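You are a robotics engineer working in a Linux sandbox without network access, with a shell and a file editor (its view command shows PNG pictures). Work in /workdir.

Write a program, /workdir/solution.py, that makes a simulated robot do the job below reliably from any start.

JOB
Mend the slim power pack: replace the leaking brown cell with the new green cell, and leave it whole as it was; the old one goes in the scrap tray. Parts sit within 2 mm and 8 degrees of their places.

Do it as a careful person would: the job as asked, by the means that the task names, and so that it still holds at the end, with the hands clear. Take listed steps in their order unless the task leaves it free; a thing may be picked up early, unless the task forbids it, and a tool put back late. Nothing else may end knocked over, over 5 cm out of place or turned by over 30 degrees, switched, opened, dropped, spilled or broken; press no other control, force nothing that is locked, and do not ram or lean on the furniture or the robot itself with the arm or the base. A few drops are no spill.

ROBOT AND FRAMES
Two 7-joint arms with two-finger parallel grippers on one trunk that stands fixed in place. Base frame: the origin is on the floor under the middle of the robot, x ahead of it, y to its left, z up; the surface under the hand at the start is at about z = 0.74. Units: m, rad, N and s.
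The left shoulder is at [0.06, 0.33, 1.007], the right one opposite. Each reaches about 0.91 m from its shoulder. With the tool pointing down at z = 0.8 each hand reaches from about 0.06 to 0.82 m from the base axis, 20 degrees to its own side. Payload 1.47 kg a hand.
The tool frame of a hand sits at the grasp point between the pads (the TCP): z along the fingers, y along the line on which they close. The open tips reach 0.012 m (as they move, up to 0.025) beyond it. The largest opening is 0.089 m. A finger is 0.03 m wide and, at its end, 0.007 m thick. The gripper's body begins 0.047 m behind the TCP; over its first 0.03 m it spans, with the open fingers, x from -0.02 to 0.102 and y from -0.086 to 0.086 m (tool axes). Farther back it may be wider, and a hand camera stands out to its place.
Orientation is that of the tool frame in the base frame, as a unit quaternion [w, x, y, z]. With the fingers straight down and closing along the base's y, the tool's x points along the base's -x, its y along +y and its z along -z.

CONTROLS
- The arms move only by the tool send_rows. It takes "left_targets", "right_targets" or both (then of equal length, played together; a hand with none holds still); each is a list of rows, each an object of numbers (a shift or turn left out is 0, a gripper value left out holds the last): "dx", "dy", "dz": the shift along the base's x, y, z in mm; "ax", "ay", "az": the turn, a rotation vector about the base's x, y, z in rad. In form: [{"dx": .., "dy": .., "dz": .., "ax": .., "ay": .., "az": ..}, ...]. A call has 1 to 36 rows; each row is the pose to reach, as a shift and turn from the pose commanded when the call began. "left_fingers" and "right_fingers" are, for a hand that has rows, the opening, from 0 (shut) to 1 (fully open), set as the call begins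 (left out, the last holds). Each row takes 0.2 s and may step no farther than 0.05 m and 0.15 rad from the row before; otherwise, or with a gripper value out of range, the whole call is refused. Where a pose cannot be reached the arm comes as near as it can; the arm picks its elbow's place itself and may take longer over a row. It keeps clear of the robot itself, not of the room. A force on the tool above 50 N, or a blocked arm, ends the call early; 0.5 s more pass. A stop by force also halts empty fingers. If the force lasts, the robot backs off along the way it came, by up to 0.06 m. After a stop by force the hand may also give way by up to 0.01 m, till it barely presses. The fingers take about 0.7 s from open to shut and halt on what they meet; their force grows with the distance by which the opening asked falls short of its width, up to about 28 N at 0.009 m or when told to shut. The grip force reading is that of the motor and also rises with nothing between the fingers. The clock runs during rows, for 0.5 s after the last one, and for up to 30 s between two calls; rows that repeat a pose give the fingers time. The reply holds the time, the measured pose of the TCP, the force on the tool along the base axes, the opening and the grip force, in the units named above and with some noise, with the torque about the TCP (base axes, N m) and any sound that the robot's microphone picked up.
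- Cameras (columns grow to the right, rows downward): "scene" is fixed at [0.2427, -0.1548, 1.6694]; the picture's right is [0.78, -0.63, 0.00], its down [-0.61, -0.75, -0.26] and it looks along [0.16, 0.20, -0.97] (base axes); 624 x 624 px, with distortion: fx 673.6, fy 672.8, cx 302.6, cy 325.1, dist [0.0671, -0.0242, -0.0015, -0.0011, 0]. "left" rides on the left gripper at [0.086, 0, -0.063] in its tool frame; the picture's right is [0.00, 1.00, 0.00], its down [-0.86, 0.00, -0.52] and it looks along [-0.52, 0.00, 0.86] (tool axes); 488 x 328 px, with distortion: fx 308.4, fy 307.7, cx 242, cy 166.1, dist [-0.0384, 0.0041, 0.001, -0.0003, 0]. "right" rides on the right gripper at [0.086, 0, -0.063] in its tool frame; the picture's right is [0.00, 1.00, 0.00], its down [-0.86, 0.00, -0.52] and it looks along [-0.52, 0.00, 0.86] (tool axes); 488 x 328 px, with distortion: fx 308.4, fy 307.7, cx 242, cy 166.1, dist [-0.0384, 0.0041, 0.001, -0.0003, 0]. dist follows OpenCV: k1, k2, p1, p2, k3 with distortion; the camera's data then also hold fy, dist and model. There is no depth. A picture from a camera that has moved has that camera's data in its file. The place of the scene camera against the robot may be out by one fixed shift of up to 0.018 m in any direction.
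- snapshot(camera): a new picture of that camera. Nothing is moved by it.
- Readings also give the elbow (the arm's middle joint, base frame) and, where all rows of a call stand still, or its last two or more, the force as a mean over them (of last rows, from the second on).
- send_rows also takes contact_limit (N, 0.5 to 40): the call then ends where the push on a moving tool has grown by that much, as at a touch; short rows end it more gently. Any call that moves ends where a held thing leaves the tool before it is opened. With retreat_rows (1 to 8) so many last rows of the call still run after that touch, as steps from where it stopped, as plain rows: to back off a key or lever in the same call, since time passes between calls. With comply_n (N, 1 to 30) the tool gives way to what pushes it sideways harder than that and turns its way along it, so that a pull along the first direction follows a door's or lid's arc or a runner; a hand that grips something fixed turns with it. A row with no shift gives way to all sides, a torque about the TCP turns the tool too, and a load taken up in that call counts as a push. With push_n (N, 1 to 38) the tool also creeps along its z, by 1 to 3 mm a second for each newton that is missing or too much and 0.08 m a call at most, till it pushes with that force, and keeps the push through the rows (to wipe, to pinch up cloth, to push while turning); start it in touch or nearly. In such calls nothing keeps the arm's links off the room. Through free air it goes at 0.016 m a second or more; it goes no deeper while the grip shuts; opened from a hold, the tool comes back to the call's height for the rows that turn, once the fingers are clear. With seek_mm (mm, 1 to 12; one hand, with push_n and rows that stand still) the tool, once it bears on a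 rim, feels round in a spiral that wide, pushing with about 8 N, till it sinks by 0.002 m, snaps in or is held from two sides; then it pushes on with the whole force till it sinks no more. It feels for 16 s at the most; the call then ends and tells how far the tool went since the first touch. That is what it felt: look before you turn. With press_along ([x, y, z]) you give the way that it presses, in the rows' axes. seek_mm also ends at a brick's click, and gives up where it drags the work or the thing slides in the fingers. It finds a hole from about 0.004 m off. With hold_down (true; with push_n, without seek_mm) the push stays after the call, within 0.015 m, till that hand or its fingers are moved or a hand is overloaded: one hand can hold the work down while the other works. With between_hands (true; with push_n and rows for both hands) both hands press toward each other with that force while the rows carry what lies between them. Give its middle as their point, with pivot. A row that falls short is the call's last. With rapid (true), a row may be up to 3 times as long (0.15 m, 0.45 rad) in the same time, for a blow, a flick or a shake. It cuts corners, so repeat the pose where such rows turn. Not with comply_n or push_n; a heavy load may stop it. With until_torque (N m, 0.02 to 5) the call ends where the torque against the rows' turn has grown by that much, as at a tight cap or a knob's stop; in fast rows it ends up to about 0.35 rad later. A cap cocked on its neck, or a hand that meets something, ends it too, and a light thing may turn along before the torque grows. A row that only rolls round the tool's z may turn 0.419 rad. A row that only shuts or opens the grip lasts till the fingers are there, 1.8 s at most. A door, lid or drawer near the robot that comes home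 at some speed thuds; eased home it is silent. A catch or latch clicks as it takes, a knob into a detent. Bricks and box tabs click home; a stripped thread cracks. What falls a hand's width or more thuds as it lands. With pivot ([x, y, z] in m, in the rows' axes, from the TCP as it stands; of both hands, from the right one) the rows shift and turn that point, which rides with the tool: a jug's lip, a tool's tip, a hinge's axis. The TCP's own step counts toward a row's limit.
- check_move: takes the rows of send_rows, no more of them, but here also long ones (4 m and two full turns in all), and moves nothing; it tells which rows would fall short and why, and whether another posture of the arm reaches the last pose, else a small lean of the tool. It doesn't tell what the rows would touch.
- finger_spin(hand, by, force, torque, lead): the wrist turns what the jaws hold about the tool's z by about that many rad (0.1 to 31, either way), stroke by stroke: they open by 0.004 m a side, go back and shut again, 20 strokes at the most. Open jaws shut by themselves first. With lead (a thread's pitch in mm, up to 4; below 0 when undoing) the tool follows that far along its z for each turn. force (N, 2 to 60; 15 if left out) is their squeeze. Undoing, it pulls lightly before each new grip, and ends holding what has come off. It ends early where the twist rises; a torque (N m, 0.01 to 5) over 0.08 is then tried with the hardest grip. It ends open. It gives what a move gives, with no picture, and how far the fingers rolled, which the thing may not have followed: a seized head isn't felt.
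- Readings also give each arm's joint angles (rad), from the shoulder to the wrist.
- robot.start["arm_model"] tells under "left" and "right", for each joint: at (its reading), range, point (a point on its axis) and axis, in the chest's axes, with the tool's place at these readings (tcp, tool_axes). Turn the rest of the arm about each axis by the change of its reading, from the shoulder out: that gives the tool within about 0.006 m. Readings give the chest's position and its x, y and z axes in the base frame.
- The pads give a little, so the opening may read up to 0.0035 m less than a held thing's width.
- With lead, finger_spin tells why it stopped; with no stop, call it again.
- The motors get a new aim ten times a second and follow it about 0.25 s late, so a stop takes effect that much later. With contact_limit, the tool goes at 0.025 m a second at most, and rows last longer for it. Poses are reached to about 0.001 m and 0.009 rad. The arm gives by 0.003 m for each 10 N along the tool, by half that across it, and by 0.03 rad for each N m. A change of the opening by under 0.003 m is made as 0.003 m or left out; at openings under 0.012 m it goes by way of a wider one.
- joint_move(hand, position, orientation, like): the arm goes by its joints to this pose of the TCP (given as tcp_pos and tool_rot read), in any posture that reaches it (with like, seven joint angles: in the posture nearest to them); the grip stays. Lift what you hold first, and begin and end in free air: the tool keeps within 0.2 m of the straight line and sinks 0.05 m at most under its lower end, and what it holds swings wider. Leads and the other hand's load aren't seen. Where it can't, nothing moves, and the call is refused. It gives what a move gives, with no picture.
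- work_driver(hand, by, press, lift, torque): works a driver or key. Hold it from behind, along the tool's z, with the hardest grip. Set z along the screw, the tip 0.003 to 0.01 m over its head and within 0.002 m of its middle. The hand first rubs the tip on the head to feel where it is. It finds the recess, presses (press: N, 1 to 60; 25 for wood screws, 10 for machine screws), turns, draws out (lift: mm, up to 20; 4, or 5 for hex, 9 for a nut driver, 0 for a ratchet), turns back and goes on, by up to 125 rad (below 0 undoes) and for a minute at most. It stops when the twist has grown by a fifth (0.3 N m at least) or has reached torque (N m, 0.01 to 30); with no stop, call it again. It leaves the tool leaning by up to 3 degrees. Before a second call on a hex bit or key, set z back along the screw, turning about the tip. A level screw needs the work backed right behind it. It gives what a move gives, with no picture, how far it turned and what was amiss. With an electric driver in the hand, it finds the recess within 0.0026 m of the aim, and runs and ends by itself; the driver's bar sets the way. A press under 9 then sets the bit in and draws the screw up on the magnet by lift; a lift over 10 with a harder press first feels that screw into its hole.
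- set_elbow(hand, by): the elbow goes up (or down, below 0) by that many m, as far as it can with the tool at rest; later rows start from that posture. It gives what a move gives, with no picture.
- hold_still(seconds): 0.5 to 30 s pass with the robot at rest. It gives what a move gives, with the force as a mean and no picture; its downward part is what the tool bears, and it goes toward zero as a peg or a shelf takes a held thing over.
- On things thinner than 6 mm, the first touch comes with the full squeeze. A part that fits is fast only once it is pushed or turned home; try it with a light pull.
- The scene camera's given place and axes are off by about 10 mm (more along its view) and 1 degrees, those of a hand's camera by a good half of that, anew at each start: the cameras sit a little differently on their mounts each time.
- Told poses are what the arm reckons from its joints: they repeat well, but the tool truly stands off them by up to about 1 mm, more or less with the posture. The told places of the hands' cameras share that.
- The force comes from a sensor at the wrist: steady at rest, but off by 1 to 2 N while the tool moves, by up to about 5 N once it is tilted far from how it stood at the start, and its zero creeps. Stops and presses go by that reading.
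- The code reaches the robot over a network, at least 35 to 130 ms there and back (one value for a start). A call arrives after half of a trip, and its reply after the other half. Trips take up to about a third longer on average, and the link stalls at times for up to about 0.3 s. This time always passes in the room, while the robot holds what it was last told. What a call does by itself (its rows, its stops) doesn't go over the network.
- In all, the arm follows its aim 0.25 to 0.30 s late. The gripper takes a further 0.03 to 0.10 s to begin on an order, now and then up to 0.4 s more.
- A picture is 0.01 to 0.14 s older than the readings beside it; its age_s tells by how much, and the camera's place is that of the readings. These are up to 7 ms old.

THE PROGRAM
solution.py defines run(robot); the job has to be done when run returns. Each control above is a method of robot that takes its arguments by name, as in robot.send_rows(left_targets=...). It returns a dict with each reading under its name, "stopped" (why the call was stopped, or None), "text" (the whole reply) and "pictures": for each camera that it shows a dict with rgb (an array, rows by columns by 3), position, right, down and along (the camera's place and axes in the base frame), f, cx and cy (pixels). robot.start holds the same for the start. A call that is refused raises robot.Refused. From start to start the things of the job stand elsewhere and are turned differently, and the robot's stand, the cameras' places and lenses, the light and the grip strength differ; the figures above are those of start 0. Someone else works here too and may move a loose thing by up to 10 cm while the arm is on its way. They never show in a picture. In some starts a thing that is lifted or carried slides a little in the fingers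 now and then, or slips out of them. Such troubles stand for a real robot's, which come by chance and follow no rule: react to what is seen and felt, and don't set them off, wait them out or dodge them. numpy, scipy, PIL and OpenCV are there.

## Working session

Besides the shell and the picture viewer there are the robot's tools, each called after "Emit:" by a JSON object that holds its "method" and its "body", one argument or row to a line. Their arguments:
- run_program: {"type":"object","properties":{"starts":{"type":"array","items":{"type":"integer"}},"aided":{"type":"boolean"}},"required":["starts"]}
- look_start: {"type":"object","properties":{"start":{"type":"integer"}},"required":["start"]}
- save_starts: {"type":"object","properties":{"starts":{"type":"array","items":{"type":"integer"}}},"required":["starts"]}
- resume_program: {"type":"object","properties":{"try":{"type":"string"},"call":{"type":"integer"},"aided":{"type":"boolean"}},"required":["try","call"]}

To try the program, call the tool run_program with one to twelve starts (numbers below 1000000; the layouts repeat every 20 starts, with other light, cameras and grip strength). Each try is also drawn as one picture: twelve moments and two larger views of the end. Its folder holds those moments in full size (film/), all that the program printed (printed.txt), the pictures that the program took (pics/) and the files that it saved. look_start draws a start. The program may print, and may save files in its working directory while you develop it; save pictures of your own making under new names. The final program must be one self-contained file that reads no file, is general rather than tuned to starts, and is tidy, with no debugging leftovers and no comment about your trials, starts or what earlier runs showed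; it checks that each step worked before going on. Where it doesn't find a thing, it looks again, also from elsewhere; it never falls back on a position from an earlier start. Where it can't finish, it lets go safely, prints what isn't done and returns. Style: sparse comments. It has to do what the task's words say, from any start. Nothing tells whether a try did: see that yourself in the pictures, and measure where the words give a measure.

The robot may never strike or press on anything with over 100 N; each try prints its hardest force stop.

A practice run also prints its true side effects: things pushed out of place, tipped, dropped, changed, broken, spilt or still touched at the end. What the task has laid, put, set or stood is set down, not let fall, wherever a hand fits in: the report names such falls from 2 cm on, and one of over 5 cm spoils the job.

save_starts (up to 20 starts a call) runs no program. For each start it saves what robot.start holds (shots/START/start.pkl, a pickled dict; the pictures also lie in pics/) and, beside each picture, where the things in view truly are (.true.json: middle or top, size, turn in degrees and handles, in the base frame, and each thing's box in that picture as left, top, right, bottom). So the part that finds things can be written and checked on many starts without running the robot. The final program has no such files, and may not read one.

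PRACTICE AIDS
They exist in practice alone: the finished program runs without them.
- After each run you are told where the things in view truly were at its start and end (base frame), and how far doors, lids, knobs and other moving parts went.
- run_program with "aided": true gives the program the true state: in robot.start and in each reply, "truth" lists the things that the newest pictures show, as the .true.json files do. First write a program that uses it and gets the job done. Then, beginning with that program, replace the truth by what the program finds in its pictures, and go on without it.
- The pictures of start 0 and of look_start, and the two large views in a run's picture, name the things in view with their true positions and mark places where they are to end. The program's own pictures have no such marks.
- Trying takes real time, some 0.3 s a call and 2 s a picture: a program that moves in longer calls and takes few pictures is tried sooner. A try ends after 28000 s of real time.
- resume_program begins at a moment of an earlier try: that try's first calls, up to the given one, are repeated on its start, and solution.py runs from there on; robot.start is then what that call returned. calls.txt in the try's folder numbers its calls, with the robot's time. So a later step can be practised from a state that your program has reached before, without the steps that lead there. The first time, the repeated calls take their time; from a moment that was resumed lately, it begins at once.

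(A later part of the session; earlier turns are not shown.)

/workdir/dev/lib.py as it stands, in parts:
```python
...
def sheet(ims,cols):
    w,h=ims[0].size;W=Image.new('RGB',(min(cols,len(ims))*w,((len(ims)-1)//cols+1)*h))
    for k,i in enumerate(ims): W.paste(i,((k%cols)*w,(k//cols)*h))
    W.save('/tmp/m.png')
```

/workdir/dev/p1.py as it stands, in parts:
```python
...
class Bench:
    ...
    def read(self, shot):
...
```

```bash
cd /workdir; sed -n 1,420p dev/p2.py
```

```text
class Part:
    """A loose thing. In mm: its origin's height when it lies on the table, half its footprint,
    where the pads' low corner takes it, its width there, and its place in the pack."""

    def __init__(self, name, shape, height, half, grip=(0, 0, 0), width=0, seat=None):
        self.name, self.shape = name, shape
        self.height, self.width = height * MM, width * MM
        self.half, self.grip = np.multiply(half, MM), shift(*np.multiply(grip, MM))
        self.seat = None if seat is None else shift(*np.multiply(seat, MM))
        self.pose, self.seated = None, seat is not None
        self.begun = self.snapped = False
        self.misses = self.tries = 0

    @property
    def is_cell(self):
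        return self.width < 0.02

    def lying(self, pose, table):
        return at_height(level(pose), table + self.height)

    def upright(self, pose):
        """The same pose, less any roll of a cell about its axis."""
        x, y, z = pose[:3, 0]
        return flat(*pose[:3, 3], np.arctan2(y, x)) @ turn(y=-np.arcsin(z)) if self.is_cell else pose


HEAD_GRIP = shift(0.047, 0, 0.019) @ leaning(-29 * DEG) @ shift(z=-0.0215)
HOLDER_HOME = flat(0.30, -0.50, 1.06, -90 * DEG) @ leaning(-25 * DEG)
EASY_POSTURE = np.array([0.8, 0.4, 0, 1.6, 0, 1.2, 0])
UP = np.array([0, 0, 1.0])
HALF_TURN = turn(z=np.pi)
WRIST = (0, 0, -0.247)
CARRY = 0.036


def raised(T, by, up=UP):
    return shift(*by * up) @ T


def heading(tool):
    return wrap(yaw_of(tool) + np.pi)


class Arm:
    def __init__(self, job, name):
        self.job, self.name = job, name
        self.side = 1 if name == "left" else -1
        self.aim = self.pose

    def read(self, key):
        return self.job.state[f"{self.name}_{key}"]

    @property
    def pose(self):
        w, x, y, z = self.read("tool_rot")
        return shift(*self.read("tcp_pos")) @ turn(*Rotation.from_quat([x, y, z, w]).as_rotvec())

    @property
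    def gap(self):
        return self.read("finger_gap")

    def bearing(self, T):
        x, y, _ = apply(T, WRIST)
        return np.arctan2(y - 0.33 * self.side, x - 0.06)

    def strain(self, T):
        """How far this pose puts the wrist outside the region where the arm moves freely."""
        x, y, _ = apply(T, WRIST)
        radius = np.hypot(y - 0.33 * self.side, x - 0.06)
        return max(0, 0.33 - radius, radius - 0.6, 0.3 - np.hypot(x, y))

    def path(self, goals, step, swing, laps=None):
        """Poses through the goals, with so many extra laps about the vertical on each leg; and the wrist's end roll."""
        poses, here, roll = [], self.aim, self.read("joint angles")[6]
        for goal, lap in zip(goals, laps or [0] * len(goals)):
            spin = wrap(yaw_of(goal) - yaw_of(here)) + 2 * np.pi * lap
            roll += self.side * (spin - wrap(self.bearing(goal) - self.bearing(here)))
            tip = rotvec(inv(turn(z=spin) @ here) @ goal)
            move = goal[:3, 3] - here[:3, 3]
            count = int(max(norm(move) / step, (abs(spin) + norm(tip)) / swing)) + 1
            for s in np.arange(1, count + 1) / count:
                poses.append(shift(*s * move) @ here @ turn(*here[2, :3] * s * spin) @ turn(*s * tip))
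            here = goal
        return poses, roll

    def rows(self, poses):
        rows, last = [], np.zeros(3)
        for T in poses:
            r = rotvec(T @ inv(self.aim))
            other = r * (1 - 2 * np.pi / max(norm(r), 1e-9))
            last = other if norm(other - last) < norm(r - last) else r
            values = np.r_[(T[:3, 3] - self.aim[:3, 3]) / MM, last]
            rows.append(dict(zip(("dx", "dy", "dz", "ax", "ay", "az"), map(float, values))))
        return {f"{self.name}_targets": rows}

    def at_hub(self, T):
        """The same pose in the middle of the table, where the hand can turn any way."""
        return shift(0.42 - T[0, 3], 0.05 * self.side - T[1, 3]) @ T

    def pose_at(self, joints):
        model = self.job.robot.start["arm_model"][self.name]
        T = shift(*self.job.state["chest position"]) @ axes(self.job.state["chest axes"])
        for angle, at, point, axis in zip(joints, model["at"], model["point"], model["axis"]):
            T = T @ shift(*point) @ turn(*np.multiply(axis, angle - at)) @ shift(*np.negative(point))
        return T @ shift(*model["tcp"]) @ axes(model["tool_axes"])

    def unwind(self):
        """Go by the joints to an easy posture, turning them back while the upper arm and the wrist are straight."""
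        self.go(at_height(self.aim, max(self.aim[2, 3], self.job.table + 0.16)))
        now = np.array(self.read("joint angles"))
        straight = [np.where([1, 0, 1, 0, 1, 0, 1], q, [0, 0, 0, 2.3, 0, 0, 0]) for q in (now, EASY_POSTURE)]
        stages = [now, *straight, EASY_POSTURE]
        for joints in np.concatenate([np.linspace(a, b, 4)[1:] for a, b in zip(stages, stages[1:])]):
            goal = self.pose_at(joints)
            if goal[2, 3] < self.job.table + 0.1 or self.job.bench and self.job.bench.clearance([goal], OPEN) < 0:
                note('skip', joints)  #DBG
                continue
            x, y, z, w = Rotation.from_matrix(goal[:3, :3]).as_quat().tolist()
            with suppress(self.job.robot.Refused):
                self.job.state = self.job.robot.joint_move(hand=self.name, position=goal[:3, 3].tolist(),
                                                           orientation=[w, x, y, z], like=joints.tolist())
            note('  unwinding', joints, np.array(self.read("joint angles")), self.pose[:3, 3] / MM)  #DBG
        note('unwound', now, np.array(self.read("joint angles")))  #DBG
        self.aim = self.pose

    def route(self, goal, *then):
        """Goals and laps that lead to the goal and on, clear of the things and the joints' stops; or None."""
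        bench, top = self.job.bench, max(self.aim[2, 3], goal[2, 3])
        start, end = at_height(self.aim, top), at_height(goal, top)
        ways = [([start], [end, goal, *then])]
        if bench:
            back = shift(*-0.09 * bench.leaflet[:3, 0])
            ways.append(([start, back @ start], [back @ end, end, goal, *then]))
            ways.append(([start, self.at_hub(start)], [self.at_hub(end), end, goal, *then]))
        options, allowed = [], max(self.strain(start), self.strain(end)) + 0.02
        closest = bench and min(0.005, bench.clearance([self.aim], 0.066) - MM)
        for rank, (before, after) in enumerate(ways):
            for lap in (0, -1, 1):
                laps = [0] * len(before) + [lap] + [0] * (len(after) - 1)
                poses, roll = self.path(before + after, 0.04, 0.2, laps)
                if abs(roll) > 3.7 or bench and bench.clearance(poses, 0.066) < closest:
                    continue
                strain = max(allowed, *map(self.strain, poses)) - allowed
                options.append(((round(abs(roll) + 0.9 * abs(lap), 3), rank + 80 * strain), before + after, laps))
        for _, goals, laps in sorted(options, key=lambda option: option[0]):
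            if self.can_go(*goals, laps=laps):
                if len(goals) - len(then) > 3 or any(laps): note('detour', len(goals) - len(then), laps)  #DBG
                return goals[:len(goals) - len(then)], laps
        return None

    def can_go(self, *goals, laps=None):
        text = self.job.robot.check_move(**self.rows(self.path(goals, 0.3, 0.7, laps)[0]))["text"]
        if "every row is in reach" not in text: note('no route', laps, text[:130].replace('\n', ' '))  #DBG
        return "every row is in reach" in text

    def go(self, *goals, gap=None, step=0.04, rest=1, laps=None, **how):
        """Move through the goals; gives the reason if the move was cut short."""
        poses = self.path(goals, step, 0.13, laps)[0] or [self.aim]
        poses += poses[-1:] * rest
        if gap is not None:
            how[f"{self.name}_fingers"] = float(min(1, gap / OPEN))
        for i in range(0, len(poses), 30):
            reply = self.job.send(**self.rows(poses[i:i + 30]), **how)
            self.aim = poses[i:i + 30][-1]
            if reply["stopped"] or "out of reach" in reply["text"]:
                note(" stop", self.name, (reply["stopped"] or "out of reach").split("): ")[-1][:95].replace('the force on the tool changed by as much as was asked; the commanded pose now lies on the row', 'touch'), np.array(self.read('ft_force')))  #DBG
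                self.aim = self.pose
                return reply["stopped"] or "out of reach"
        # The joints stop a little at random, so only part of a small miss is a lasting error.
        miss = inv(self.aim) @ self.pose
        if goals and norm(miss[:3, 3]) > 0.0015: note(' miss', self.name, six(miss))  #DBG
        if goals and rest and norm(self.read("ft_force")) < 4:
            self.aim = self.aim @ nudge((0.35 if norm(miss[:3, 3]) < 3 * MM else 1) * np.r_[miss[:3, 3], rotvec(miss)])
        return None

    def reach(self, goal, *then, **how):
        """Travel to the goal, if it and the poses that are to follow are in reach."""
        route = self.route(goal, *then)
        stop = route and self.go(*route[0], laps=route[1], rest=2, **how)
        if stop:
            kind = OutOfReach if "reach" in stop or "blocked" in stop else Trouble
            raise kind(f"the {self.name} hand was stopped on its way")
        return route is not None

    def travel(self, goal, *then, **how):
        if not self.reach(goal, *then, **how):
            raise OutOfReach(f"the place is out of the {self.name} hand's reach")

    def settle(self, goal):
        for _ in range(4):
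            if self.go(goal, rest=2) or near(self.pose, goal, 0.7 * MM, 0.7 * DEG):
                break

    def fingers(self, gap):
        self.go(gap=gap, rest=3)

    def lower(self, goal, slow=0.005, limit=3.0, up=UP):
        """Feel down to the goal, the last stretch slowly; gives how far above it the hand stopped."""
        close = (self.aim - goal)[:3, 3] @ up < slow + MM
        if close or not self.go(raised(goal, slow, up), step=3 * MM, contact_limit=limit):
            self.go(goal, step=MM, contact_limit=limit)
        return (self.pose - goal)[:3, 3] @ up


class Job:
    def __init__(self, robot):
        self.robot, self.state, self.sounds = robot, robot.start, []
        self.hand, self.holder = Arm(self, "left"), Arm(self, "right")
        self.lens, self.table, self.bench, self.pack = LENS, TABLE, None, None
        self.open_shots = []
        self.holding = self.working = self.slid = False
        self.held = self.taken = self.in_hand = self.place = None
        self.cover = Part("cover", cover_shape, 20, (43, 27), (-6, 0, -13.5), 54, (-17, 0, 27))
        self.clamp = Part("clamp", clamp_shape, 11.3, (21, 20), (-3.5, 0, -7.5), 40, (-16.5, 0, 24))
        self.old = Part("old cell", old_cell_shape, 8, (33, 8), (-4, 0, -4.5), 16)
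        self.new = Part("new cell", new_cell_shape, 8, (33, 8), (-4, 0, -4.5), 16)
        self.tray = Part("tray", tray_shape, 30, (55, 40))
        self.dump = []  #DBG

    def send(self, **call):
        self.state = self.robot.send_rows(**call)
        for arm in (self.hand, self.holder):
            if f"{arm.name}_targets" not in call and not near(arm.aim, arm.pose, 5 * MM, 3 * DEG):
                arm.aim = arm.pose
        self.sounds += [line for line in self.state["text"].splitlines() if line.startswith("heard")]
        if 'heard' in self.state['text']: note('  ', self.sounds[-1])  #DBG
        return self.state

    def look(self, tag=''):
        reply = self.robot.snapshot(camera="left")
        self.truth = reply.get('truth')  #DBG
        self.dump.append(dict(tag=tag, pic=reply['pictures']['left'], tool=self.hand.pose, gap=self.hand.gap, lens=self.lens, pack=self.pack, truth=self.truth, held=self.held and self.held.name, in_hand=self.in_hand, taken=self.taken))  #DBG
        note('#%d' % (len(self.dump) - 1), tag, 't', self.state['t'], 'gap', self.hand.gap / MM, 'q357', np.array(self.hand.read('joint angles'))[[2, 4, 6]])  #DBG
        return Shot(reply["pictures"]["left"], self.hand.pose, self.hand.gap, self.lens)

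    def err(self, name, pose):  #DBG
        key, dz = {'cover': ('cell cover', 10), 'clamp': ('cell clamp', 5.7), 'old cell': ('leaking brown cell', 0), 'new cell': ('green cell', 0), 'tray': ('scrap tray', 15), 'pack': ('slim power pack', -13.5)}[name]  #DBG
        t = [t for t in self.truth or [] if t['name'] == key]  #DBG
        if not t or pose is None: return ''  #DBG
        t.sort(key=lambda t: norm(np.array(t['centre']) - pose[:3, 3]))  #DBG
        return 'err %s tilt %s' % (six(inv(flat(*t[0]['centre'], t[0]['yaw'] * DEG) @ shift(z=dz * MM)) @ pose)[[0, 1, 2, 5]].round(1).tolist(), t[0].get('tilt'))  #DBG

    # Finding

    def survey(self):
        shots = []
        for y in (0.34, 0.17, 0, -0.17):
            if any(self.hand.reach(flat(x, y, TABLE + 0.23, -90 * DEG) @ slant(OPEN), gap=OPEN) for x in (0.46, 0.40)):
                shots.append(self.look('survey'))
        return shots

    def headings(self):
        return heading(self.hand.aim), -90 * DEG

    def views_round(self, place):
        """Pictures of a place and its surroundings; with the hand empty, of the whole table too."""
        self.free_pack()
        if place is not None:
            height = self.carry_height() if self.held else self.table + 0.14
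            for x, y in ((0, 0), (0.09, 0), (-0.09, 0), (0, 0.11), (0, -0.11)):
                spots = [flat(*place[:2, 3], height, yaw) @ shift(x - 0.055, y) for yaw in self.headings()]
                if any(self.hand.reach(spot @ slant(self.hand.gap), gap=None if self.held else OPEN) for spot in spots):
                    yield self.look('round')
        if self.held is None:
            yield from self.survey()

    def is_other_cell(self, pose):
        if self.new.seat is None:
            return False
        x, y, _ = (inv(self.pack @ shift(y=-2 * self.new.seat[1, 3]) @ self.new.seat) @ pose)[:3, 3]
        return abs(x) < 0.02 and abs(y) < 0.007 and abs(wrap(yaw_of(pose) - yaw_of(self.pack))) < 6 * DEG

    def shows(self, shot, part, pose):
        return looks_right(shot, part.shape, pose) and not (part is self.new and self.is_other_cell(pose))

    def search(self, part, shots):
        """The best match of a part in these pictures, if there is a good one."""
        best, found = 0.62, None
        for shot in shots:
            for pose in candidates(shot, part.shape, self.table + part.height, self.bench.open_table):
                pose, share = fit([shot], part.shape, pose, (5, 5, 0.5 if part is self.tray else 6, 0.3, 0.3, 6))
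                if share > best and self.shows(shot, part, pose):
                    best, found = share, level(pose)
        if found is not None and part is self.cover and found[:3, 0] @ part.pose[:3, 0] < 0:
            found = found @ HALF_TURN
        note('search', part.name, best * 100, self.err(part.name, found))  #DBG
        return found

    def find(self, part, shots=()):
        for shot in chain(shots, self.views_round(part.pose)):
            pose = self.search(part, [shot])
            if pose is not None:
                part.pose = pose
                return
        raise Trouble(f"the {part.name} was not found")

    def see_pack(self, shot):
        """Update the pack's pose from a picture; tells whether it is still about where it was."""
        pack = fit_pack(shot, self.pack)
        if pack is None:
            pack = find_pack(shot, self.table, self.bench.open_table)
        if pack is None:
            return False
        note('  pack', six(inv(self.pack) @ pack)[[0, 1, 5]], len(marks_seen(shot, pack)[0]), self.err('pack', pack))  #DBG
        stayed, self.pack = near(pack, self.pack, 5 * MM, 5 * DEG), pack
        return stayed

    def find_the_pack(self):
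        for shot in self.views_round(None if self.pack is None else self.pack @ shift(0.04)):
            pack = find_pack(shot, self.table, self.bench.open_table)
            if pack is not None:
                self.pack = pack
                return
        raise Trouble("the pack was not found")

    def check_pack(self, tag=''):
        """A picture in which the pack shows where it was expected."""
        shot = self.look(tag)
        expected = self.pack
        if not self.see_pack(shot):
            if self.pack is expected:
                self.find_the_pack()
            raise Trouble("the pack has moved")
        return shot

    def is_bare(self, pose, half, *ignored):
        """Whether a rectangle of the table is clear of all but the ignored things."""
        patch = apply(pose, mesh(*(np.linspace(-h, h, int(h / 0.0015)) for h in half), 0))
        things = [(part.pose, part.half) for part in (self.cover, self.clamp, self.old, self.new, self.tray)
                  if part.pose is not None and not (part.seated or self.on_pack(part) or part in ignored)]
        if "pack" not in ignored:
            things.append((self.pack, PACK_HALF))
        return self.bench.is_free(patch) and not any(within(patch, T, size + 4 * MM).any() for T, size in things)

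    def on_pack(self, part):
        x, y, z = (inv(self.pack) @ part.pose)[:3, 3]
        return abs(x) < 0.075 and abs(y) < 0.04 and z > part.height + 2.5 * MM

    def off_seat(self, part):
        """How far a part is from its seat: sideways, upward, and in angle."""
        off = inv(self.pack @ part.seat) @ part.pose
        if part is self.clamp and off[0, 0] < 0:
            off = off @ HALF_TURN
        return norm(off[:2, 3]), off[2, 3], norm(rotvec(part.upright(off)))

    def opening(self, part):
        if not part.is_cell:
            return part.width + (0.012, 0.006)[part.misses % 2]
        return part.width + (2.2 * MM if self.on_pack(part) else (0.010, 0.004)[part.misses % 2])

    def is_keyed(self, part):
        """Whether a part has to go back a certain way round."""
        return part in (self.new, self.cover)

    def ways(self, part):
        """The turns of the hand against a part with which it may take it, best first."""
        plain = abs(wrap(yaw_of(part.pose) - yaw_of(self.pack))) < 90 * DEG
        return [np.eye(4), HALF_TURN] if self.is_keyed(part) or plain else [HALF_TURN, np.eye(4)]

    def pinpoint(self, part, shots):
        """The pose of a part that may lie high or tilted, from two pictures; None if it is not there."""
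        ray = shots[0].eye[:3, 3] - part.pose[:3, 3]
        rises = [self.table + part.height + z - part.pose[2, 3] for z in (0, 0.008, 0.016, 0.024)]
        moves = [(0, 0, 0)] + [ray * rise / ray[2] for rise in rises] + [(0, 0, rise) for rise in rises[1:3]]
        starts = [shift(*move) @ part.pose @ shift(x) for x in (0, -0.007, 0.007) for move in moves]
        if not part.is_cell:
            leaning_on = at_height(level(part.pose), self.table + part.height + 0.008)
            starts += [leaning_on @ shift(y=s * y) @ turn(x=-s * 32 * DEG) for s in (-1, 1) for y in (0, 0.007)]
        best, found = 0.55, None
        for start in starts:
            pose, share = fit(shots, part.shape, start, (6, 6, 5, 0.1 if part.is_cell else 5, 5, 8), (12, 6, 3, 2.5))
            if share > best and self.shows(shots[0], part, pose):
                best, found = share + 0.04, part.upright(pose)
            if best > 0.89:
                break
        if found is not None: note('  pinpoint', part.name, 'share', best * 100 - 4, 'z', (found[2, 3] - self.table - part.height) / MM, 'tilt', rotvec(inv(level(found)) @ found)[:2] / DEG, self.err(part.name, found))  #DBG
        if found is not None and near(found, part.lying(found, self.table), 2 * MM, 5 * DEG):
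            found = fit(shots, part.shape, part.lying(found, self.table), (3, 3, 0.3, 0.05, 0.05, 3), (4, 2.5))[0]
        return found

    def locate(self, part):
        """Measure where a loose part lies, ending above it; gives the turn of the hand against it."""
        if part.seated:
            part.pose, part.seated = self.pack @ part.seat, False
        for _ in range(4):
            if part.pose is None:
                self.find(part)
            self.free_pack()
            for way in self.ways(part):
                grip = level(part.pose) @ way @ part.grip @ slant(part.width)
                aside = level(part.pose) @ way @ shift(-0.035, np.copysign(0.03, heading(grip)), 0.065) @ slant(OPEN)
                self.rise()
                if self.hand.reach(aside, raised(grip, 0.04), grip, gap=OPEN):
                    break
            else:
                part.misses += 1
                if part.misses % 2 == 0 and self.lies_flat(part):
                    self.drag_clear(part)
                    continue
                raise OutOfReach(f"the {part.name} is out of reach")
            shots = [self.look('aside ' + part.name)]
            self.hand.go(level(part.pose) @ way @ shift(-0.012, 0, 0.035) @ slant(OPEN), gap=part.width + 0.03, rest=3)
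            shots.append(self.look('above ' + part.name))
            if norm((part.pose - self.pack)[:2, 3]) < 0.07:
                any(self.see_pack(shot) for shot in shots[::-1])
            pose = self.pinpoint(part, shots)
            if pose is None:
                self.find(part, shots[::-1])
                continue
            expected, part.pose = part.pose, pose
            if near(level(pose), level(expected), 0.015, 15 * DEG):
                return way
        raise Trouble(f"the {part.name} could not be made out")

    # Handling

    def carry_height(self):
        return self.table + CARRY + self.held.height
```

```bash
cd /workdir; sed -n 420,960p dev/p2.py
```

```text
        return self.table + CARRY + self.held.height

    def rise(self):
        """Take the empty hand straight up, over everything on the table."""
        if self.hand.aim[2, 3] < self.table + 0.085:
            self.hand.go(at_height(self.hand.aim, self.table + 0.09), step=0.015)

    def hold_pack(self):
        if self.holding:
            return
        self.rise()
        self.hand.travel(self.pack @ shift(-0.035, 0, 0.06) @ slant(OPEN), gap=0.066)
        self.check_pack('before holder')
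        grip = self.pack @ HEAD_GRIP
        self.holder.travel(self.pack @ shift(0.04, 0, 0.16) @ HEAD_GRIP, raised(grip, 0.03), grip, gap=0.066)
        self.holder.go(raised(grip, 0.03), rest=2)
        self.check_pack('holder above')
        grip = self.pack @ HEAD_GRIP
        self.holder.settle(raised(grip, 0.025))
        if self.holder.lower(grip, 0.002) > 3 * MM:
            raise Trouble("the holding hand met something")
        self.holder.fingers(0)
        note('holder gap', self.holder.gap / MM, np.array(self.holder.read('ft_force')))  #DBG
        if abs(self.holder.gap - 0.053) > 0.004:
            raise Trouble("the holding hand missed the pack")
        self.holding = True

    def free_pack(self):
        if self.holder.aim[2, 3] < self.table + 0.15:
            self.holder.fingers(0.066)
            self.holding = False
            self.holder.go(raised(self.holder.aim, 0.03), shift(*0.04 * self.pack[:2, 0], 0.15) @ self.holder.aim)
        if not near(self.holder.aim, HOLDER_HOME, 0.02, 0.1):
            self.holder.travel(HOLDER_HOME, gap=0.066)

    def crowding(self, tools, gap):
        return 2 * max(0, 0.025 - self.bench.clearance(tools, gap))

    def awkwardness(self, pack):
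        """How far the two hands would be from an easy reach, with room to the leaflet, for a pack that lay so."""
        work, hold = pack @ shift(-0.025, 0, 0.01) @ slant(0.05), pack @ HEAD_GRIP
        return self.hand.strain(work) + self.holder.strain(hold) + self.crowding([work, hold], 0.066)

    def slide_pack(self, ways, *ignored, margin=(0.008, 0.015)):
        """Slide the pack by its head along the first of these ways (lists of poses) that is bare and in reach."""
        self.put_aside()
        self.rise()
        grip = shift(0.044, 0, 0.013) @ slant(0.054)
        self.hand.travel(raised(self.pack @ grip, 0.04), self.pack @ grip, gap=0.066)
        self.check_pack('slide')
        bare = (way for way in ways if all(self.is_bare(T, PACK_HALF + margin, "pack", *ignored) for T in way[1:]))
        way = next((way for way in bare if self.hand.route(*(pose @ grip for pose in way))), None)
        if way is not None:
            note('slide', six(inv(self.pack) @ way[-1]), self.awkwardness(way[-1]) / MM)  #DBG
            self.hand.settle(raised(self.pack @ grip, 0.018))
            if self.hand.lower(self.pack @ grip) > 3 * MM:
                raise Trouble("the fingers met something beside the pack")
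            self.hand.fingers(0)
            if abs(self.hand.gap - 0.053) > 0.004:
                raise Trouble("the fingers missed the pack")
            self.hand.go(*(raised(pose @ grip, MM) for pose in way), way[-1] @ grip, step=0.005, contact_limit=8)
            self.pack, self.slid = at_height(level(self.hand.pose @ inv(grip)), self.table), True
            self.hand.fingers(0.066)
            self.hand.go(raised(self.hand.aim, 0.04), step=0.01, rest=2)
        self.check_pack('slid')

    def straight_way(self, move):
        return [shift(*move[:2] * share) @ self.pack @ turn(z=move[2] * share) for share in np.linspace(0, 1, 7)]

    def slides(self):
        """Ways for the pack to go, short ones that end within easy reach first."""
        moves = np.mgrid[-0.12:0.13:0.02, -0.12:0.13:0.02, -0.75:0.8:0.25].reshape(3, -1).T
        ways = [self.straight_way(move) for move in moves]
        costs = [self.awkwardness(way[-1]) for way in ways] + 0.2 * norm(moves * [1, 1, 0.08], axis=1)
        return [ways[i] for i in np.argsort(costs)]

    def bring_pack_in_reach(self, strict=False):
        now = self.awkwardness(self.pack)
        note('awkward', now / MM)  #DBG
        if now > (0.015 if strict else 0.056):
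            self.slide_pack(way for way in self.slides() if self.awkwardness(way[-1]) < 0.7 * now)

    def slide_pack_from(self, part):
        """Slide the pack away from a part that lies against it; one that leans on it comes down flat."""
        footprint = apply(level(part.pose), mesh(*(np.linspace(-h, h, 7) for h in part.half), 0))

        def gaps(way):
            return np.array([(abs(apply(inv(pose), footprint)[..., :2]) - PACK_HALF).max(-1).min() for pose in way])

        ways = (way for way in self.slides() if abs(wrap(yaw_of(way[-1]) - yaw_of(way[0]))) < 0.3)
        self.slide_pack((way for way in ways if gaps(way)[-1] > 0.024 and np.diff(gaps(way)).min() > -0.3 * MM), part)
        part.pose = part.lying(part.pose, self.table)

    def return_pack(self):
        if self.slid and not near(self.pack, self.place, 0.025, 15 * DEG):
            move = np.r_[(self.place - self.pack)[:2, 3], wrap(yaw_of(self.place) - yaw_of(self.pack))]
            self.slide_pack((self.straight_way(move * share) for share in (1, 0.85, 0.7)), margin=(0.002, 0.006))

    def against_pack(self, part):
        """Whether a loose part leans on the pack, or lies too close to it for the fingers."""
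        pose = inv(self.pack) @ level(part.pose)
        if abs(pose[0, 3]) < PACK_HALF[0] and abs(pose[1, 3]) < (0.012 if part is self.cover else 0.024):
            return False
        sides = np.outer([-1, 1], part.width / 2 + np.array([0.004, 0.014])).ravel()
        return within(apply(part.pose, mesh(np.linspace(-0.025, 0.025, 5), sides, 0)), self.pack, PACK_HALF + MM).any()

    def drag_clear(self, part):
        """Draw a part to where it is easy to take, with the shut fingers on its top; a cell goes along its axis."""
        start, steps = level(part.pose), np.arange(-0.12, 0.121, 0.01)
        moves = mesh(steps, [0] if part.is_cell else steps, 0).reshape(-1, 3)

        def cost(move):
            grips = [start @ shift(*move) @ way @ part.grip @ slant(OPEN) for way in (np.eye(4), HALF_TURN)]
            return norm(move) + 3 * min(self.hand.strain(T) + self.crowding([T], OPEN) for T in grips)

        for move in sorted(moves[norm(moves, axis=1) > 0.025], key=cost)[:60]:
            goal = start @ shift(*move)
            if not self.is_bare(goal, part.half + [0.008, 0.022], part):
                continue
            for yaw in np.radians([0, 180, 90, -90, 45, -45]):
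                tip = flat(0, 0, part.height if part.is_cell else 0, yaw) @ leaning(0) @ shift(z=-tip_reach(0))
                if self.hand.reach(raised(start @ tip, 0.025), start @ tip, goal @ tip, gap=0):
                    if self.hand.lower(raised(start @ tip, -0.006), 0.012, 2) > MM:
                        note('drag', part.name, move / MM, yaw / DEG, (self.hand.pose - start @ tip)[2, 3] / MM)  #DBG
                        self.hand.go(at_height(goal @ tip, self.hand.aim[2, 3]), step=4 * MM, push_n=3)
                        self.hand.aim, part.pose = self.hand.pose, goal
                    self.hand.go(raised(self.hand.aim, 0.008), step=2 * MM, rest=0)
                    return

    def lies_flat(self, part):
        return near(part.pose, part.lying(part.pose, self.table), 2.5 * MM, 5 * DEG)

    def make_room(self, part, way):
        """See that the fingers have room beside a loose part; gives the turn of the hand against it."""
        if part.pose[2, 3] < self.table + part.height - 5 * MM:
            raise Trouble(f"the {part.name} lies upside down")
        low = part.pose[2, 3] < self.table + part.height + 2.5 * MM
        steep = part.pose[2, 2] < np.cos(42 * DEG)
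        if part.misses % 3 == 2 and self.lies_flat(part) and part is not self.clamp:
            self.drag_clear(part)
        elif (low or steep or part.misses % 3 == 2) and self.against_pack(part):
            self.slide_pack_from(part)
        else:
            return way
        return self.locate(part)

    def grip_on(self, part, way):
        """The tool's pose on a part and the direction away from it, tilted with the part as far as the arm allows."""
        along = (0, 0.008, -0.008)[part.misses % 3] if part.is_cell and not self.holding else 0
        tilt = rotvec(inv(level(part.pose)) @ part.pose)
        for most in (32, 22, 12, 0):
            pose = level(part.pose) @ turn(*tilt * min(1, most * DEG / (norm(tilt) + 1e-9)))
            grip, up = pose @ way @ shift(along) @ part.grip @ slant(part.width), pose[:3, 2]
            if self.hand.can_go(raised(grip, 0.028, up), grip):
                return grip, up
        raise OutOfReach(f"the {part.name} is out of reach")

    def take(self, part, way=None):
        """Take hold of a part, wherever it is, and lift it to the carrying height."""
        if self.held is not part:
            if part.seated:
                way = np.eye(4)
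                self.hover_over_seat(part, part.seat)
            else:
                way = self.make_room(part, self.locate(part) if way is None else way)
                sideways, upward, angle = self.off_seat(part)
                in_seat = sideways < (3.5 if part.is_cell else 12) * MM and upward < 8 * MM and angle < 8 * DEG
                if in_seat and part is not self.clamp:
                    way = np.eye(4)
                    self.hover_over_seat(part, inv(self.pack) @ part.pose)
            grip, up = self.grip_on(part, way)
            short = 0.028
            if not self.hand.go(raised(grip, 0.028, up), gap=self.opening(part), rest=2, contact_limit=8):
                self.hand.settle(raised(grip, 0.018, up))
                short = self.hand.lower(grip, 7 * MM, up=up)
            note('short', short / MM)  #DBG
            part.misses += 1
            if short > (4.5 if part is self.clamp else 6.5) * MM:
                raise Trouble(f"the fingers met something beside the {part.name}")
            self.hand.fingers(0)
            note('grip', part.name, self.hand.gap / MM, np.array(self.hand.read('ft_force')), self.hand.read('grasp_force'))  #DBG
            part.seated = False
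            if abs(self.hand.gap + 0.5 * MM - part.width) > 3 * MM:
                raise Trouble(f"the fingers missed the {part.name}")
            self.held, part.misses, part.snapped = part, 0, False
            self.taken = self.in_hand = inv(self.hand.pose) @ part.pose
            self.hand.go(raised(self.hand.aim, 0.012), step=1.5 * MM)
        self.feel_held()
        self.hand.go(raised(self.hand.aim, max(0, self.carry_height() - part.pose[2, 3])), step=0.01, rest=2)
        self.see_held(self.look('lifted'))

    def hover_over_seat(self, part, place):
        """Hold the pack, and see that the part is at that place in it."""
        self.hold_pack()
        above = at_height(self.pack @ place @ part.grip, self.table + 0.04)
        self.hand.travel(above @ slant(part.width), gap=part.width + 0.012)
        shot = self.check_pack('over ' + part.name)
        part.pose = self.pack @ place
        pose, share = fit([shot], part.shape, part.pose, (3, 3, 0.5, 0.3, 0.3, 3))
        note('  fit', part.name, six(inv(part.pose) @ pose), 'share', share * 100, looks_right(shot, part.shape, pose), self.err(part.name, pose))  #DBG
        if share < 0.45 or not near(pose, part.pose, 3.5 * MM, 5 * DEG):
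            part.seated = False
            raise Trouble(f"the {part.name} is not in its place in the pack")

    def feel_held(self):
        part = self.held
        if self.hand.gap < part.width - 5 * MM:
            self.held = None
            part.pose = part.lying(self.hand.pose @ self.in_hand, self.table)
            raise Trouble(f"the {part.name} slipped out of the fingers")
        part.pose = self.hand.pose @ self.in_hand

    def see_held(self, shot):
        """Measure how the part sits between the fingers; it may have slid down."""
        self.feel_held()
        part, pose = self.held, shot.tool @ self.taken
        if part.is_cell:
            fits = [fit([shot], part.shape, pose, (4, 1, 0.4, 0.3, 0.7, 1))]
        else:
            along = 2
            if part is self.cover and self.off_seat(part)[0] < 0.012:
                # Over its seat the cover's front edge runs together with the head's.
                pose, along = pose @ shift((inv(self.taken) @ self.in_hand)[0, 3]), 0.03
            spread = along, 0.7, 2.5, 0.3, 1.2, 1
            fits = [fit([shot], part.shape, raised(pose, -i * 4 * MM), spread, (6, 3, 2.5)) for i in range(3)]
        pose, share = fits[np.argmax([share - 0.03 * i for i, (_, share) in enumerate(fits)])]
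        note('  held', part.name, six(inv(shot.tool @ self.taken) @ pose), share * 100, self.err(part.name, pose))  #DBG
        part.pose, self.in_hand = pose, inv(shot.tool) @ pose

    def carry(self, pose):
        self.feel_held()
        self.hand.travel(at_height(pose, self.carry_height()) @ inv(self.in_hand), pose @ inv(self.in_hand), step=0.03)
        self.feel_held()

    def set_down(self, pose, slack, opening):
        """Lower the part until it touches, and let go if it is no more than slack above the pose."""
        part = self.held
        self.hand.lower(raised(pose, -3 * MM) @ inv(self.in_hand), min(slack + 3 * MM, 12 * MM), 2.5)
        self.feel_held()
        note('set down', part.name, (part.pose - pose)[2, 3] / MM)  #DBG
        if (part.pose - pose)[2, 3] > slack:
            self.see_held(self.look('high'))
        if (part.pose - pose)[2, 3] > slack:
            self.hand.go(raised(self.hand.aim, 0.008), step=2 * MM)
            raise Trouble(f"the {part.name} came down on something")
        self.let_go(opening)

    def let_go(self, opening):
        self.held.pose = level(self.hand.pose @ self.in_hand)
        self.held = None
        self.hand.fingers(opening)
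        self.hand.go(raised(self.hand.aim, 0.015), step=0.005, rest=0)
        self.rise()

    def bare_spots(self, part):
        """Places near the held part where it has room and can be taken up again, best first."""
        x, y, _ = (inv(self.pack) @ part.pose)[:3, 3]
        steps = np.arange(-0.3, 0.301, 0.01)
        spots = mesh(steps[steps < 0.011] if self.holding else steps, steps, part.height).reshape(-1, 3)
        grip, given = part.grip @ slant(OPEN), []
        strains = np.array([self.hand.strain(self.pack @ shift(*spot) @ grip) for spot in spots])
        spots = spots[np.argsort(norm(spots[:, :2] - [x, y], axis=1) + 4 * strains)]
        for margin in ([0.02, 0.03], [0.01, 0.02])[:1 if self.holding else 2]:
            for spot in spots:
                pose = self.pack @ shift(*spot)
                if any(norm(spot - old) < 0.05 for old in given) or not self.is_bare(pose, part.half + margin, part):
                    continue
                if not self.is_keyed(part) and self.in_hand[0, 0] < 0:
                    pose = pose @ HALF_TURN
                if self.bench.clearance([pose @ inv(self.in_hand), pose @ grip], OPEN) > 0.025:
                    given.append(spot)
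                    yield pose

    def put_aside(self):
        """Lay the held part on the bare table, the right way round for the pack."""
        part = self.held
        if part is None:
            return
        for pose in self.bare_spots(part):
            tool = pose @ inv(self.in_hand)
            back = [raised(tool, CARRY), self.hand.aim] if self.holding else []
            if self.hand.route(raised(tool, CARRY), tool, *back) is not None:
                note('spot', (inv(self.pack) @ pose)[:3, 3] / MM)  #DBG
                self.carry(pose)
                self.see_held(self.look('aside'))
                try:
                    return self.set_down(pose, 6 * MM, part.width + 0.01)
                except Trouble:
                    self.bench.free &= ~within(self.bench.grid, pose, part.half)
                    raise
        raise (Trouble if self.holding else OutOfReach)(f"there is no room to set the {part.name} down")

    def insert(self, rim, slack, ahead):
        """Line the held part up with its seat by sight and lower it past the rim; a repeat aims a little aside."""
        part = self.held
        if self.in_hand[0, 0] < 0:
            if self.is_keyed(part):
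                raise OutOfReach(f"the {part.name} cannot be taken the right way round")
            self.taken, self.in_hand = self.taken @ HALF_TURN, self.in_hand @ HALF_TURN
        x, y = ((0, 0), (0, 0), (-1, 0), (1, 0), (0, -1), (0, 1))[part.tries % 6]
        seat, hover = part.seat @ shift(ahead + x * MM, y * MM), rim + 5 * MM
        self.carry(self.pack @ seat)
        self.see_held(self.check_pack('line up ' + part.name))
        self.hand.go(raised(self.pack @ seat, hover) @ inv(self.in_hand), step=0.005, rest=2, contact_limit=4)
        self.see_held(self.check_pack('line up ' + part.name))
        self.hand.settle(raised(self.pack @ seat, hover) @ inv(self.in_hand))
        part.tries += 1
        half_way = raised(self.pack @ seat, 0.0105) @ inv(self.in_hand)
        if part is self.cover and not self.hand.go(half_way, step=2 * MM, contact_limit=2.5):
            # Half way down, its rear wall is drawn up against the pack's.
            self.hand.go(raised(self.pack @ part.seat @ shift(2 * MM), 0.0105) @ inv(self.in_hand), step=MM)
            seat = part.seat @ shift(MM)
        self.set_down(self.pack @ seat, slack, part.width + (3.6 * MM if part.is_cell else 0.01))

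    def press(self, part, slack):
        """Press a part home with shut fingers, and listen for its snap."""
        tool = self.pack @ part.seat @ shift(z=part.height if part.is_cell else 0) @ leaning(0) @ shift(z=-tip_reach(0))
        self.hand.travel(raised(tool, 0.035), tool, gap=0)
        self.hand.settle(raised(tool, slack + 4 * MM))
        self.sounds.clear()
        touched = self.hand.go(raised(tool, -5 * MM), step=1.2 * MM, contact_limit=4)
        note('touch', (self.hand.pose - tool)[2, 3] / MM)  #DBG
        entered = touched and (self.hand.pose - tool)[2, 3] < (6.5 if part.is_cell else 3.2) * MM
        for force in ((19, 30) if part.is_cell else (26, 34)) if entered else ():
            self.hand.go(raised(tool, -0.024), step=1.2 * MM, rest=0, contact_limit=force)
            note('pressed', six(inv(tool) @ self.hand.pose), self.sounds)  #DBG
            if any("snap" in sound or "click" in sound for sound in self.sounds):
                part.snapped = True
                break
        self.hand.go(raised(self.hand.aim, 0.04), step=0.01)

    # The steps

    def get_bearings(self):
        self.free_pack()
        shots = self.survey()
        if not shots:
            raise OutOfReach("the table is out of reach")
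        self.open_shots = shots + [Shot(self.robot.start["pictures"]["left"], shots[0].tool, OPEN, LENS)]
        self.lens = calibrate(self.open_shots)[0]
        for shot in shots:
            shot.mount(self.lens)
        self.bench = Bench(shots, self.table)
        for part in (self.new, self.tray):
            part.pose = self.search(part, shots)
        packs = (find_pack(shot, self.table, self.bench.open_table) for shot in shots)
        self.pack = next((pack for pack in packs if pack is not None), None)
        if self.pack is None:
            self.find_the_pack()

    def measure_pack(self):
        views = []
        for x, y, z, yaw in ((-20, 0, 110, 0), (0, 40, 60, -20), (0, -40, 60, 20), (20, 0, 42, 0), (-22, 0, 42, 0)):
            spots = [self.pack @ flat(x * MM, s * y * MM, z * MM, s * yaw * DEG) for s in (1, 0)]
            if any(self.hand.reach(spot @ slant(OPEN), gap=OPEN) for spot in spots):
                shot = self.check_pack('cal')
                views.append((shot, *marks_seen(shot, self.pack)))
        if len(views) < 3:
            raise OutOfReach("the pack is out of reach")
        lens, pack, miss = calibrate(self.open_shots + [view[0] for view in views], views, self.pack)
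        if miss > 1.2:
            raise Trouble("the camera's views of the pack do not agree")
        self.lens, self.table, self.working = lens, pack[2, 3], True
        self.pack = self.place = pack
        self.bench.free |= within(self.bench.grid, pack, PACK_HALF + 0.022)

    def remove(self, part):
        self.take(part)
        self.put_aside()

    def tell_cells_apart(self):
        self.hand.travel(self.pack @ shift(-0.035, 0, 0.045) @ slant(OPEN), gap=0.05)
        shot = self.check_pack('cells')
        body = mesh(np.arange(-0.02, 0.012, MM), [-0.004, 0.004], 0.007)
        seats = [shift(-16.5 * MM, side * 12.55 * MM, 12 * MM) for side in (-1, 1)]
        green = [np.median(shot.colours(apply(self.pack @ seat, body)) @ GREEN) for seat in seats]
        note('green', np.array(green) * 100)  #DBG
        if max(green) < 0.15 or min(green) > 0.4 * max(green):
            raise Trouble("the pack does not show one green and one brown cell")
        self.old.seat = self.new.seat = seats[np.argmin(green)]
        self.old.seated = True

    def see_tray(self, shot):
        pose, share = fit([shot], tray_shape, self.tray.pose, (5, 5, 0.5, 0.3, 0.3, 5), (14, 6, 2.5))
        note('  tray', six(inv(self.tray.pose) @ pose)[[0, 1, 5]], share * 100, self.err('tray', pose))  #DBG
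        if share < 0.6 or not looks_right(shot, tray_shape, pose):
            self.find(self.tray)
            raise Trouble("the tray has moved")
        self.tray.pose = level(pose)

    def old_cell_in_tray(self):
        self.free_pack()
        self.rise()
        views = [flat(*self.tray.pose[:2, 3], self.table + 0.08, yaw) @ shift(-0.05) for yaw in self.headings()]
        if not any(self.hand.reach(view @ slant(OPEN), gap=OPEN) for view in views):
            raise OutOfReach("the tray is out of reach")
        shot = self.look('in tray')
        self.see_tray(shot)
        inside = mesh(np.arange(-50, 51), np.arange(-35, 36), -18) * MM
        _, g, b = np.moveaxis(shot.colours(apply(self.tray.pose, inside)), 2, 0)
        floor = cv2.morphologyEx(g, cv2.MORPH_CLOSE, np.ones((25, 25)))
        note('  brown', ((g < 0.7 * floor) & (b > 0.45 * g)).sum())  #DBG
        return ((g < 0.7 * floor) & (b > 0.45 * g)).sum() > 300

    def scrap_old_cell(self):
        old, tray = self.old, self.tray
        if tray.pose is None:
            self.find(tray)
        by_tray = self.held is None and not old.seated and norm((old.pose - tray.pose)[:2, 3]) < 0.1
        if by_tray and self.old_cell_in_tray():
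            return
        self.take(old)
        self.free_pack()
        now = yaw_of(old.pose) - yaw_of(tray.pose)
        for yaw in sorted(np.arange(0, 360, 30) * DEG, key=lambda yaw: abs(wrap(yaw - now)) + 3 * np.sin(yaw) ** 2):
            tool = at_height(tray.pose, self.table + 0.012) @ turn(z=yaw) @ inv(self.in_hand)
            if self.hand.route(raised(tool, CARRY), tool) is not None:
                break
        self.carry(at_height(tray.pose, self.table + 0.012) @ turn(z=yaw))
        shot = self.look('tray')
        self.see_held(shot)
        self.see_tray(shot)
        self.hand.go(at_height(tray.pose, self.carry_height()) @ turn(z=yaw) @ inv(self.in_hand))
        self.set_down(at_height(tray.pose, self.table + 0.012) @ turn(z=yaw), 8 * MM, 0.026)
        if not self.old_cell_in_tray():
            raise Trouble("the old cell does not show in the tray")

    def rests_in_seat(self, part, slack):
        sideways, upward, angle = self.off_seat(part)
        note('  off seat', sideways / MM, upward / MM, angle / DEG)  #DBG
        # The cover's outline says little about its tilt; the press feels whether it lies low.
        return sideways < 2.5 * MM and upward < slack and angle < (15 if part is self.cover else 6) * DEG

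    def is_home(self, part):
        slack = (4.5 if part is self.cover else 3.2) * MM
        part.seated = self.rests_in_seat(part, slack) and (part.snapped or part is self.clamp)
        return part.seated

    def install(self, part):
        fitting = {self.new: (13.5, 11, 0.8), self.clamp: (7.5, 2.8, 0), self.cover: (17, 3.5, -1.2)}
        rim, slack, ahead = np.multiply(fitting[part], MM)
        self.put_aside()
        way = self.locate(part)
        if self.is_home(part):
            return
        # After a mishap, start afresh from the flat table, with the clamp under the cover checked.
        if part.begun and not self.lies_flat(part):
            self.take(part, way)
            self.put_aside()
            way = None
        if part.begun and part is self.cover:
            self.install(self.clamp)
            way = None
        part.begun = True
        self.take(part, way)
        if self.is_keyed(part) and self.in_hand[0, 0] < 0:
            self.put_aside()
            self.take(part)
        self.insert(rim, slack, ahead)
        self.locate(part)
        if part is not self.clamp and self.rests_in_seat(part, slack + MM):
            self.press(part, slack)
            part.pose = self.pack @ part.seat
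            self.locate(part)
        if not self.is_home(part):
            raise Trouble(f"the {part.name} did not go home")

    def recover(self, trouble):
        """Bring both hands to where a step can begin again."""
        if self.held:
            with suppress(Trouble):
                self.feel_held()
        if self.held is None:
            if self.hand.read("grasp_force") > 8 and self.hand.gap > 3 * MM:
                self.hand.fingers(self.hand.gap + 0.005)
            self.rise()
        self.free_pack()
        if isinstance(trouble, OutOfReach):
            with suppress(Trouble):
                self.put_aside()
            self.hand.unwind()
        if self.working:
            self.bring_pack_in_reach(isinstance(trouble, OutOfReach))

    def attempt(self, step):
        """Run a step until it works; gives the last trouble if it never does."""
        last = None
        for _ in range(12):
            try:
                if last:
                    self.recover(last)
                step()
                return None
            except (Trouble, self.robot.Refused, ValueError, cv2.error) as trouble:
                note('TROUBLE', trouble, [(t['name'][-5:], t.get('centre'), t['yaw'], t.get('tilt')) for t in getattr(self, 'truth', None) or [] if t['name'] in ('slim power pack', 'cell cover', 'cell clamp', 'leaking brown cell', 'green cell')]); print(LOG[-1].split('[')[0][8:50], self.state['t']) if _ < 4 else 0  #DBG
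                last = trouble
        return last

    def let_go_here(self):
        if self.held:
            self.hand.lower(at_height(self.hand.aim, self.table), 0.02)
            self.let_go(self.held.width + 0.01)

    def withdraw(self):
        self.free_pack()
        self.hand.go(at_height(self.hand.aim, max(self.hand.aim[2, 3], self.table + 0.16)))

    def run(self):
        steps = [("find the things", self.get_bearings),
                 ("measure the pack", self.measure_pack),
                 ("bring the pack within reach", self.bring_pack_in_reach),
                 ("take the cover off", lambda: self.remove(self.cover)),
                 ("take the clamp out", lambda: self.remove(self.clamp)),
                 ("tell the cells apart", self.tell_cells_apart),
                 ("put the old cell in the scrap tray", self.scrap_old_cell),
                 ("fit the new cell", lambda: self.install(self.new)),
                 ("put the clamp back", lambda: self.install(self.clamp)),
                 ("put the cover back", lambda: self.install(self.cover))]
        for i, (name, step) in enumerate(steps):
            note('==', name)  #DBG
            trouble = self.attempt(step)
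            if trouble:
                print(f"Stopped because {trouble}. Not done: {'; '.join(name for name, _ in steps[i:])}.")
                break
        else:
            print("The pack is mended and the old cell is in the scrap tray.")
        self.working = False
        for step in (self.put_aside, self.let_go_here, self.return_pack, self.withdraw):
            self.attempt(step)
        if self.slid and not near(self.pack, self.place, 0.05, 30 * DEG):
            print("Not done: slide the pack back to its place.")


def run(robot):
    job = Job(robot)  #DBG
    try: return job.run()  #DBG
    except Exception: import traceback; note(traceback.format_exc()); return print(LOG[-1][-400:])  #DBG
    finally: pickle.dump(job.dump, open('data.pkl', 'wb')); open('log.txt', 'w').write('\n'.join(LOG) + '\n')  #DBG
    Job(robot).run()
```

```bash
cd /workdir; ls runs/046_start319 runs/046_start319/pics | head -80; cat runs/046_start319/printed.txt | head -20; ls runs/046_start306/pics | wc -l; cat runs/046_start306/printed.txt; cat /tmp/a.py; cat dev/lib.py
```

```text
runs/046_start319:
calls.txt
film
film.png
pics
printed.txt
solution.py

runs/046_start319/pics:
000_left.json
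000_left.png
000_right.json
000_right.png
000_scene.json
000_scene.png
008_left.json
008_left.png
011_left.json
011_left.png
015_left.json
015_left.png
018_left.json
018_left.png
022_left.json
022_left.png
026_left.json
026_left.png
029_left.json
029_left.png
033_left.json
033_left.png
036_left.json
036_left.png
040_left.json
040_left.png
043_left.json
043_left.png
047_left.json
047_left.png
051_left.json
051_left.png
055_left.json
055_left.png
058_left.json
058_left.png
062_left.json
062_left.png
065_left.json
065_left.png
069_left.json
069_left.png
072_left.json
072_left.png
076_left.json
076_left.png
080_left.json
080_left.png
084_left.json
084_left.png
087_left.json
087_left.png
090_left.json
090_left.png
094_left.json
094_left.png
097_left.json
097_left.png
100_left.json
100_left.png
104_left.json
104_left.png
108_left.json
108_left.png
111_left.json
111_left.png
115_left.json
115_left.png
118_left.json
118_left.png
121_left.json
Stopped because the pack was not found. Not done: find the things; measure the pack; bring the pack within reach; take the cover off; take the clamp out; tell the cells apart; put the old cell in the scrap tray; fit the new cell; put the clamp back; put the cover back.
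80
Stopped because the clamp is out of reach. Not done: put the clamp back; put the cover back.
exec(open('/workdir/dev/lib.py').read());exec(open('/workdir/dev/p2.py').read())
D=load('045_start217');d=D[44];lens=d['lens']
told=inv(d['tool'])@shift(*d['pic']['position'])@axes([d['pic']['right'],d['pic']['down'],d['pic']['along']])
def S(n,gap):
    f=f'runs/044_start217/pics/{n}_left.png';j=json.load(open(f[:-3]+'json'))
    e=shift(*j['position'])@axes([j['right'],j['down'],j['along']]);e[:3,:3]=Rotation.from_matrix(e[:3,:3]).as_matrix()
    return Shot(dict(j,rgb=np.array(Image.open(f).convert('RGB'))),e@inv(told),gap,lens)
job=Job.__new__(Job);job.table=d['pack'][2,3];job.truth=None
job.cover=Part("cover", cover_shape, 20, (43, 27), (-6, 0, -13.5), 54, (-17, 0, 27));job.new=job.clamp=None
ims=[]
for a,b in((253,255),(259,261)):
    sh=[S(a,OPEN),S(b,.084)];job.pack=find_pack(sh[1],job.table,lambda P:P[:,0]<1)
    for dx in(1,2):
        job.cover.pose=job.pack@job.cover.seat@shift(dx*MM,0,MM)
        p=job.pinpoint(job.cover,sh);print(LOG[-1],six(inv(job.pack@job.cover.seat)@p))
    ims+=[draw(s,cover_shape,p,260,1.25) for s in sh]
sheet(ims,4)
exec(open('/workdir/dev/p1.py').read())
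import glob,sys,os,json
from PIL import Image, ImageDraw
np.set_printoptions(precision=2,suppress=True,linewidth=200)
KEY={'cover':('cell cover',10),'clamp':('cell clamp',5.7),'old':('leaking brown cell',0),'new':('green cell',0),'tray':('scrap tray',15),'pack':('slim power pack',-13.5),'rest':('cell rest',0)}
def tru(d,name,close=None):
    k,dz=KEY[name];t=[t for t in d['truth'] or [] if t['name']==k]
    if not t: return None
    if close is not None: t.sort(key=lambda t:norm(np.array(t['centre'])-close[:3,3]))
    return flat(*t[0]['centre'],t[0]['yaw']*DEG)@shift(z=dz*MM)
def load(run): return pickle.load(open(run if run.endswith('pkl') else f'/workdir/runs/{run}/data.pkl','rb'))
def shot(d,lens=None): return Shot(d['pic'],d['tool'],d['gap'],d['lens'] if lens is None else lens)
def draw(s,shape=None,pose=None,size=180,sc=3,label='',centre=None):
    c=s.pixels(pose[:3,3]) if centre is None else np.array(centre);o=(c-size/2).round().astype(int)
    im=Image.fromarray((255*(s.image/2.2).clip(0,1)**0.65).astype('uint8')).crop((*o,*(o+size))).resize((int(size*sc),)*2,Image.BICUBIC);dr=ImageDraw.Draw(im)
    if shape:
        for lines,colour,least in shape(apply(inv(pose),s.eye[:3,3])/MM):
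            uv,n,f=s.edges(pose,lines,colour,2.5,least);P=apply(pose,lines[0]);m=s.pixels(P);vis=s.sees(P)
            for a,b,nn,ok,v in zip(m,uv,n,f,vis):
                x,y=(a-o+0.5)*sc;good=ok and abs((a-b)@nn)<1.2
                dr.ellipse((x-1,y-1,x+1,y+1),fill=(0,0,255) if not v else (0,255,255) if good else (255,0,0))
    dr.text((3,3),label,fill=(255,255,0));return im
def sheet(ims,cols):
    w,h=ims[0].size;W=Image.new('RGB',(min(cols,len(ims))*w,((len(ims)-1)//cols+1)*h))
    for k,i in enumerate(ims): W.paste(i,((k%cols)*w,(k//cols)*h))
    W.save('/tmp/m.png')
```

```bash
cd /workdir; cat > /tmp/s.py <<'E'
exec(open('/workdir/dev/lib.py').read())
ims=[Image.open(f'runs/046_start319/pics/{n}_left.png').convert('RGB') for n in ('008','011','015','018')]
sheet(ims,2)
E
python3 /tmp/s.py; head -30 runs/046_start319/calls.txt | cut -c1-150
```

```text
1 0.1 s check_move
2 6.8 s send_rows
3 10.4 s send_rows
4 10.5 s check_move
5 15.3 s send_rows
6 15.4 s snapshot
7 15.5 s check_move
8 17.9 s send_rows
9 18.0 s snapshot
10 18.1 s check_move
11 20.5 s send_rows
12 20.6 s snapshot
13 20.7 s check_move
14 23.1 s send_rows
15 23.1 s snapshot
16 33.4 s check_move
17 37.4 s send_rows
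18 37.5 s snapshot
19 37.6 s check_move
20 40.0 s send_rows
21 40.1 s snapshot
22 40.2 s check_move
23 42.6 s send_rows
24 42.7 s snapshot
25 42.8 s check_move
26 45.2 s send_rows
27 45.3 s snapshot
28 45.4 s check_move
29 49.4 s send_rows
30 49.5 s snapshot
```

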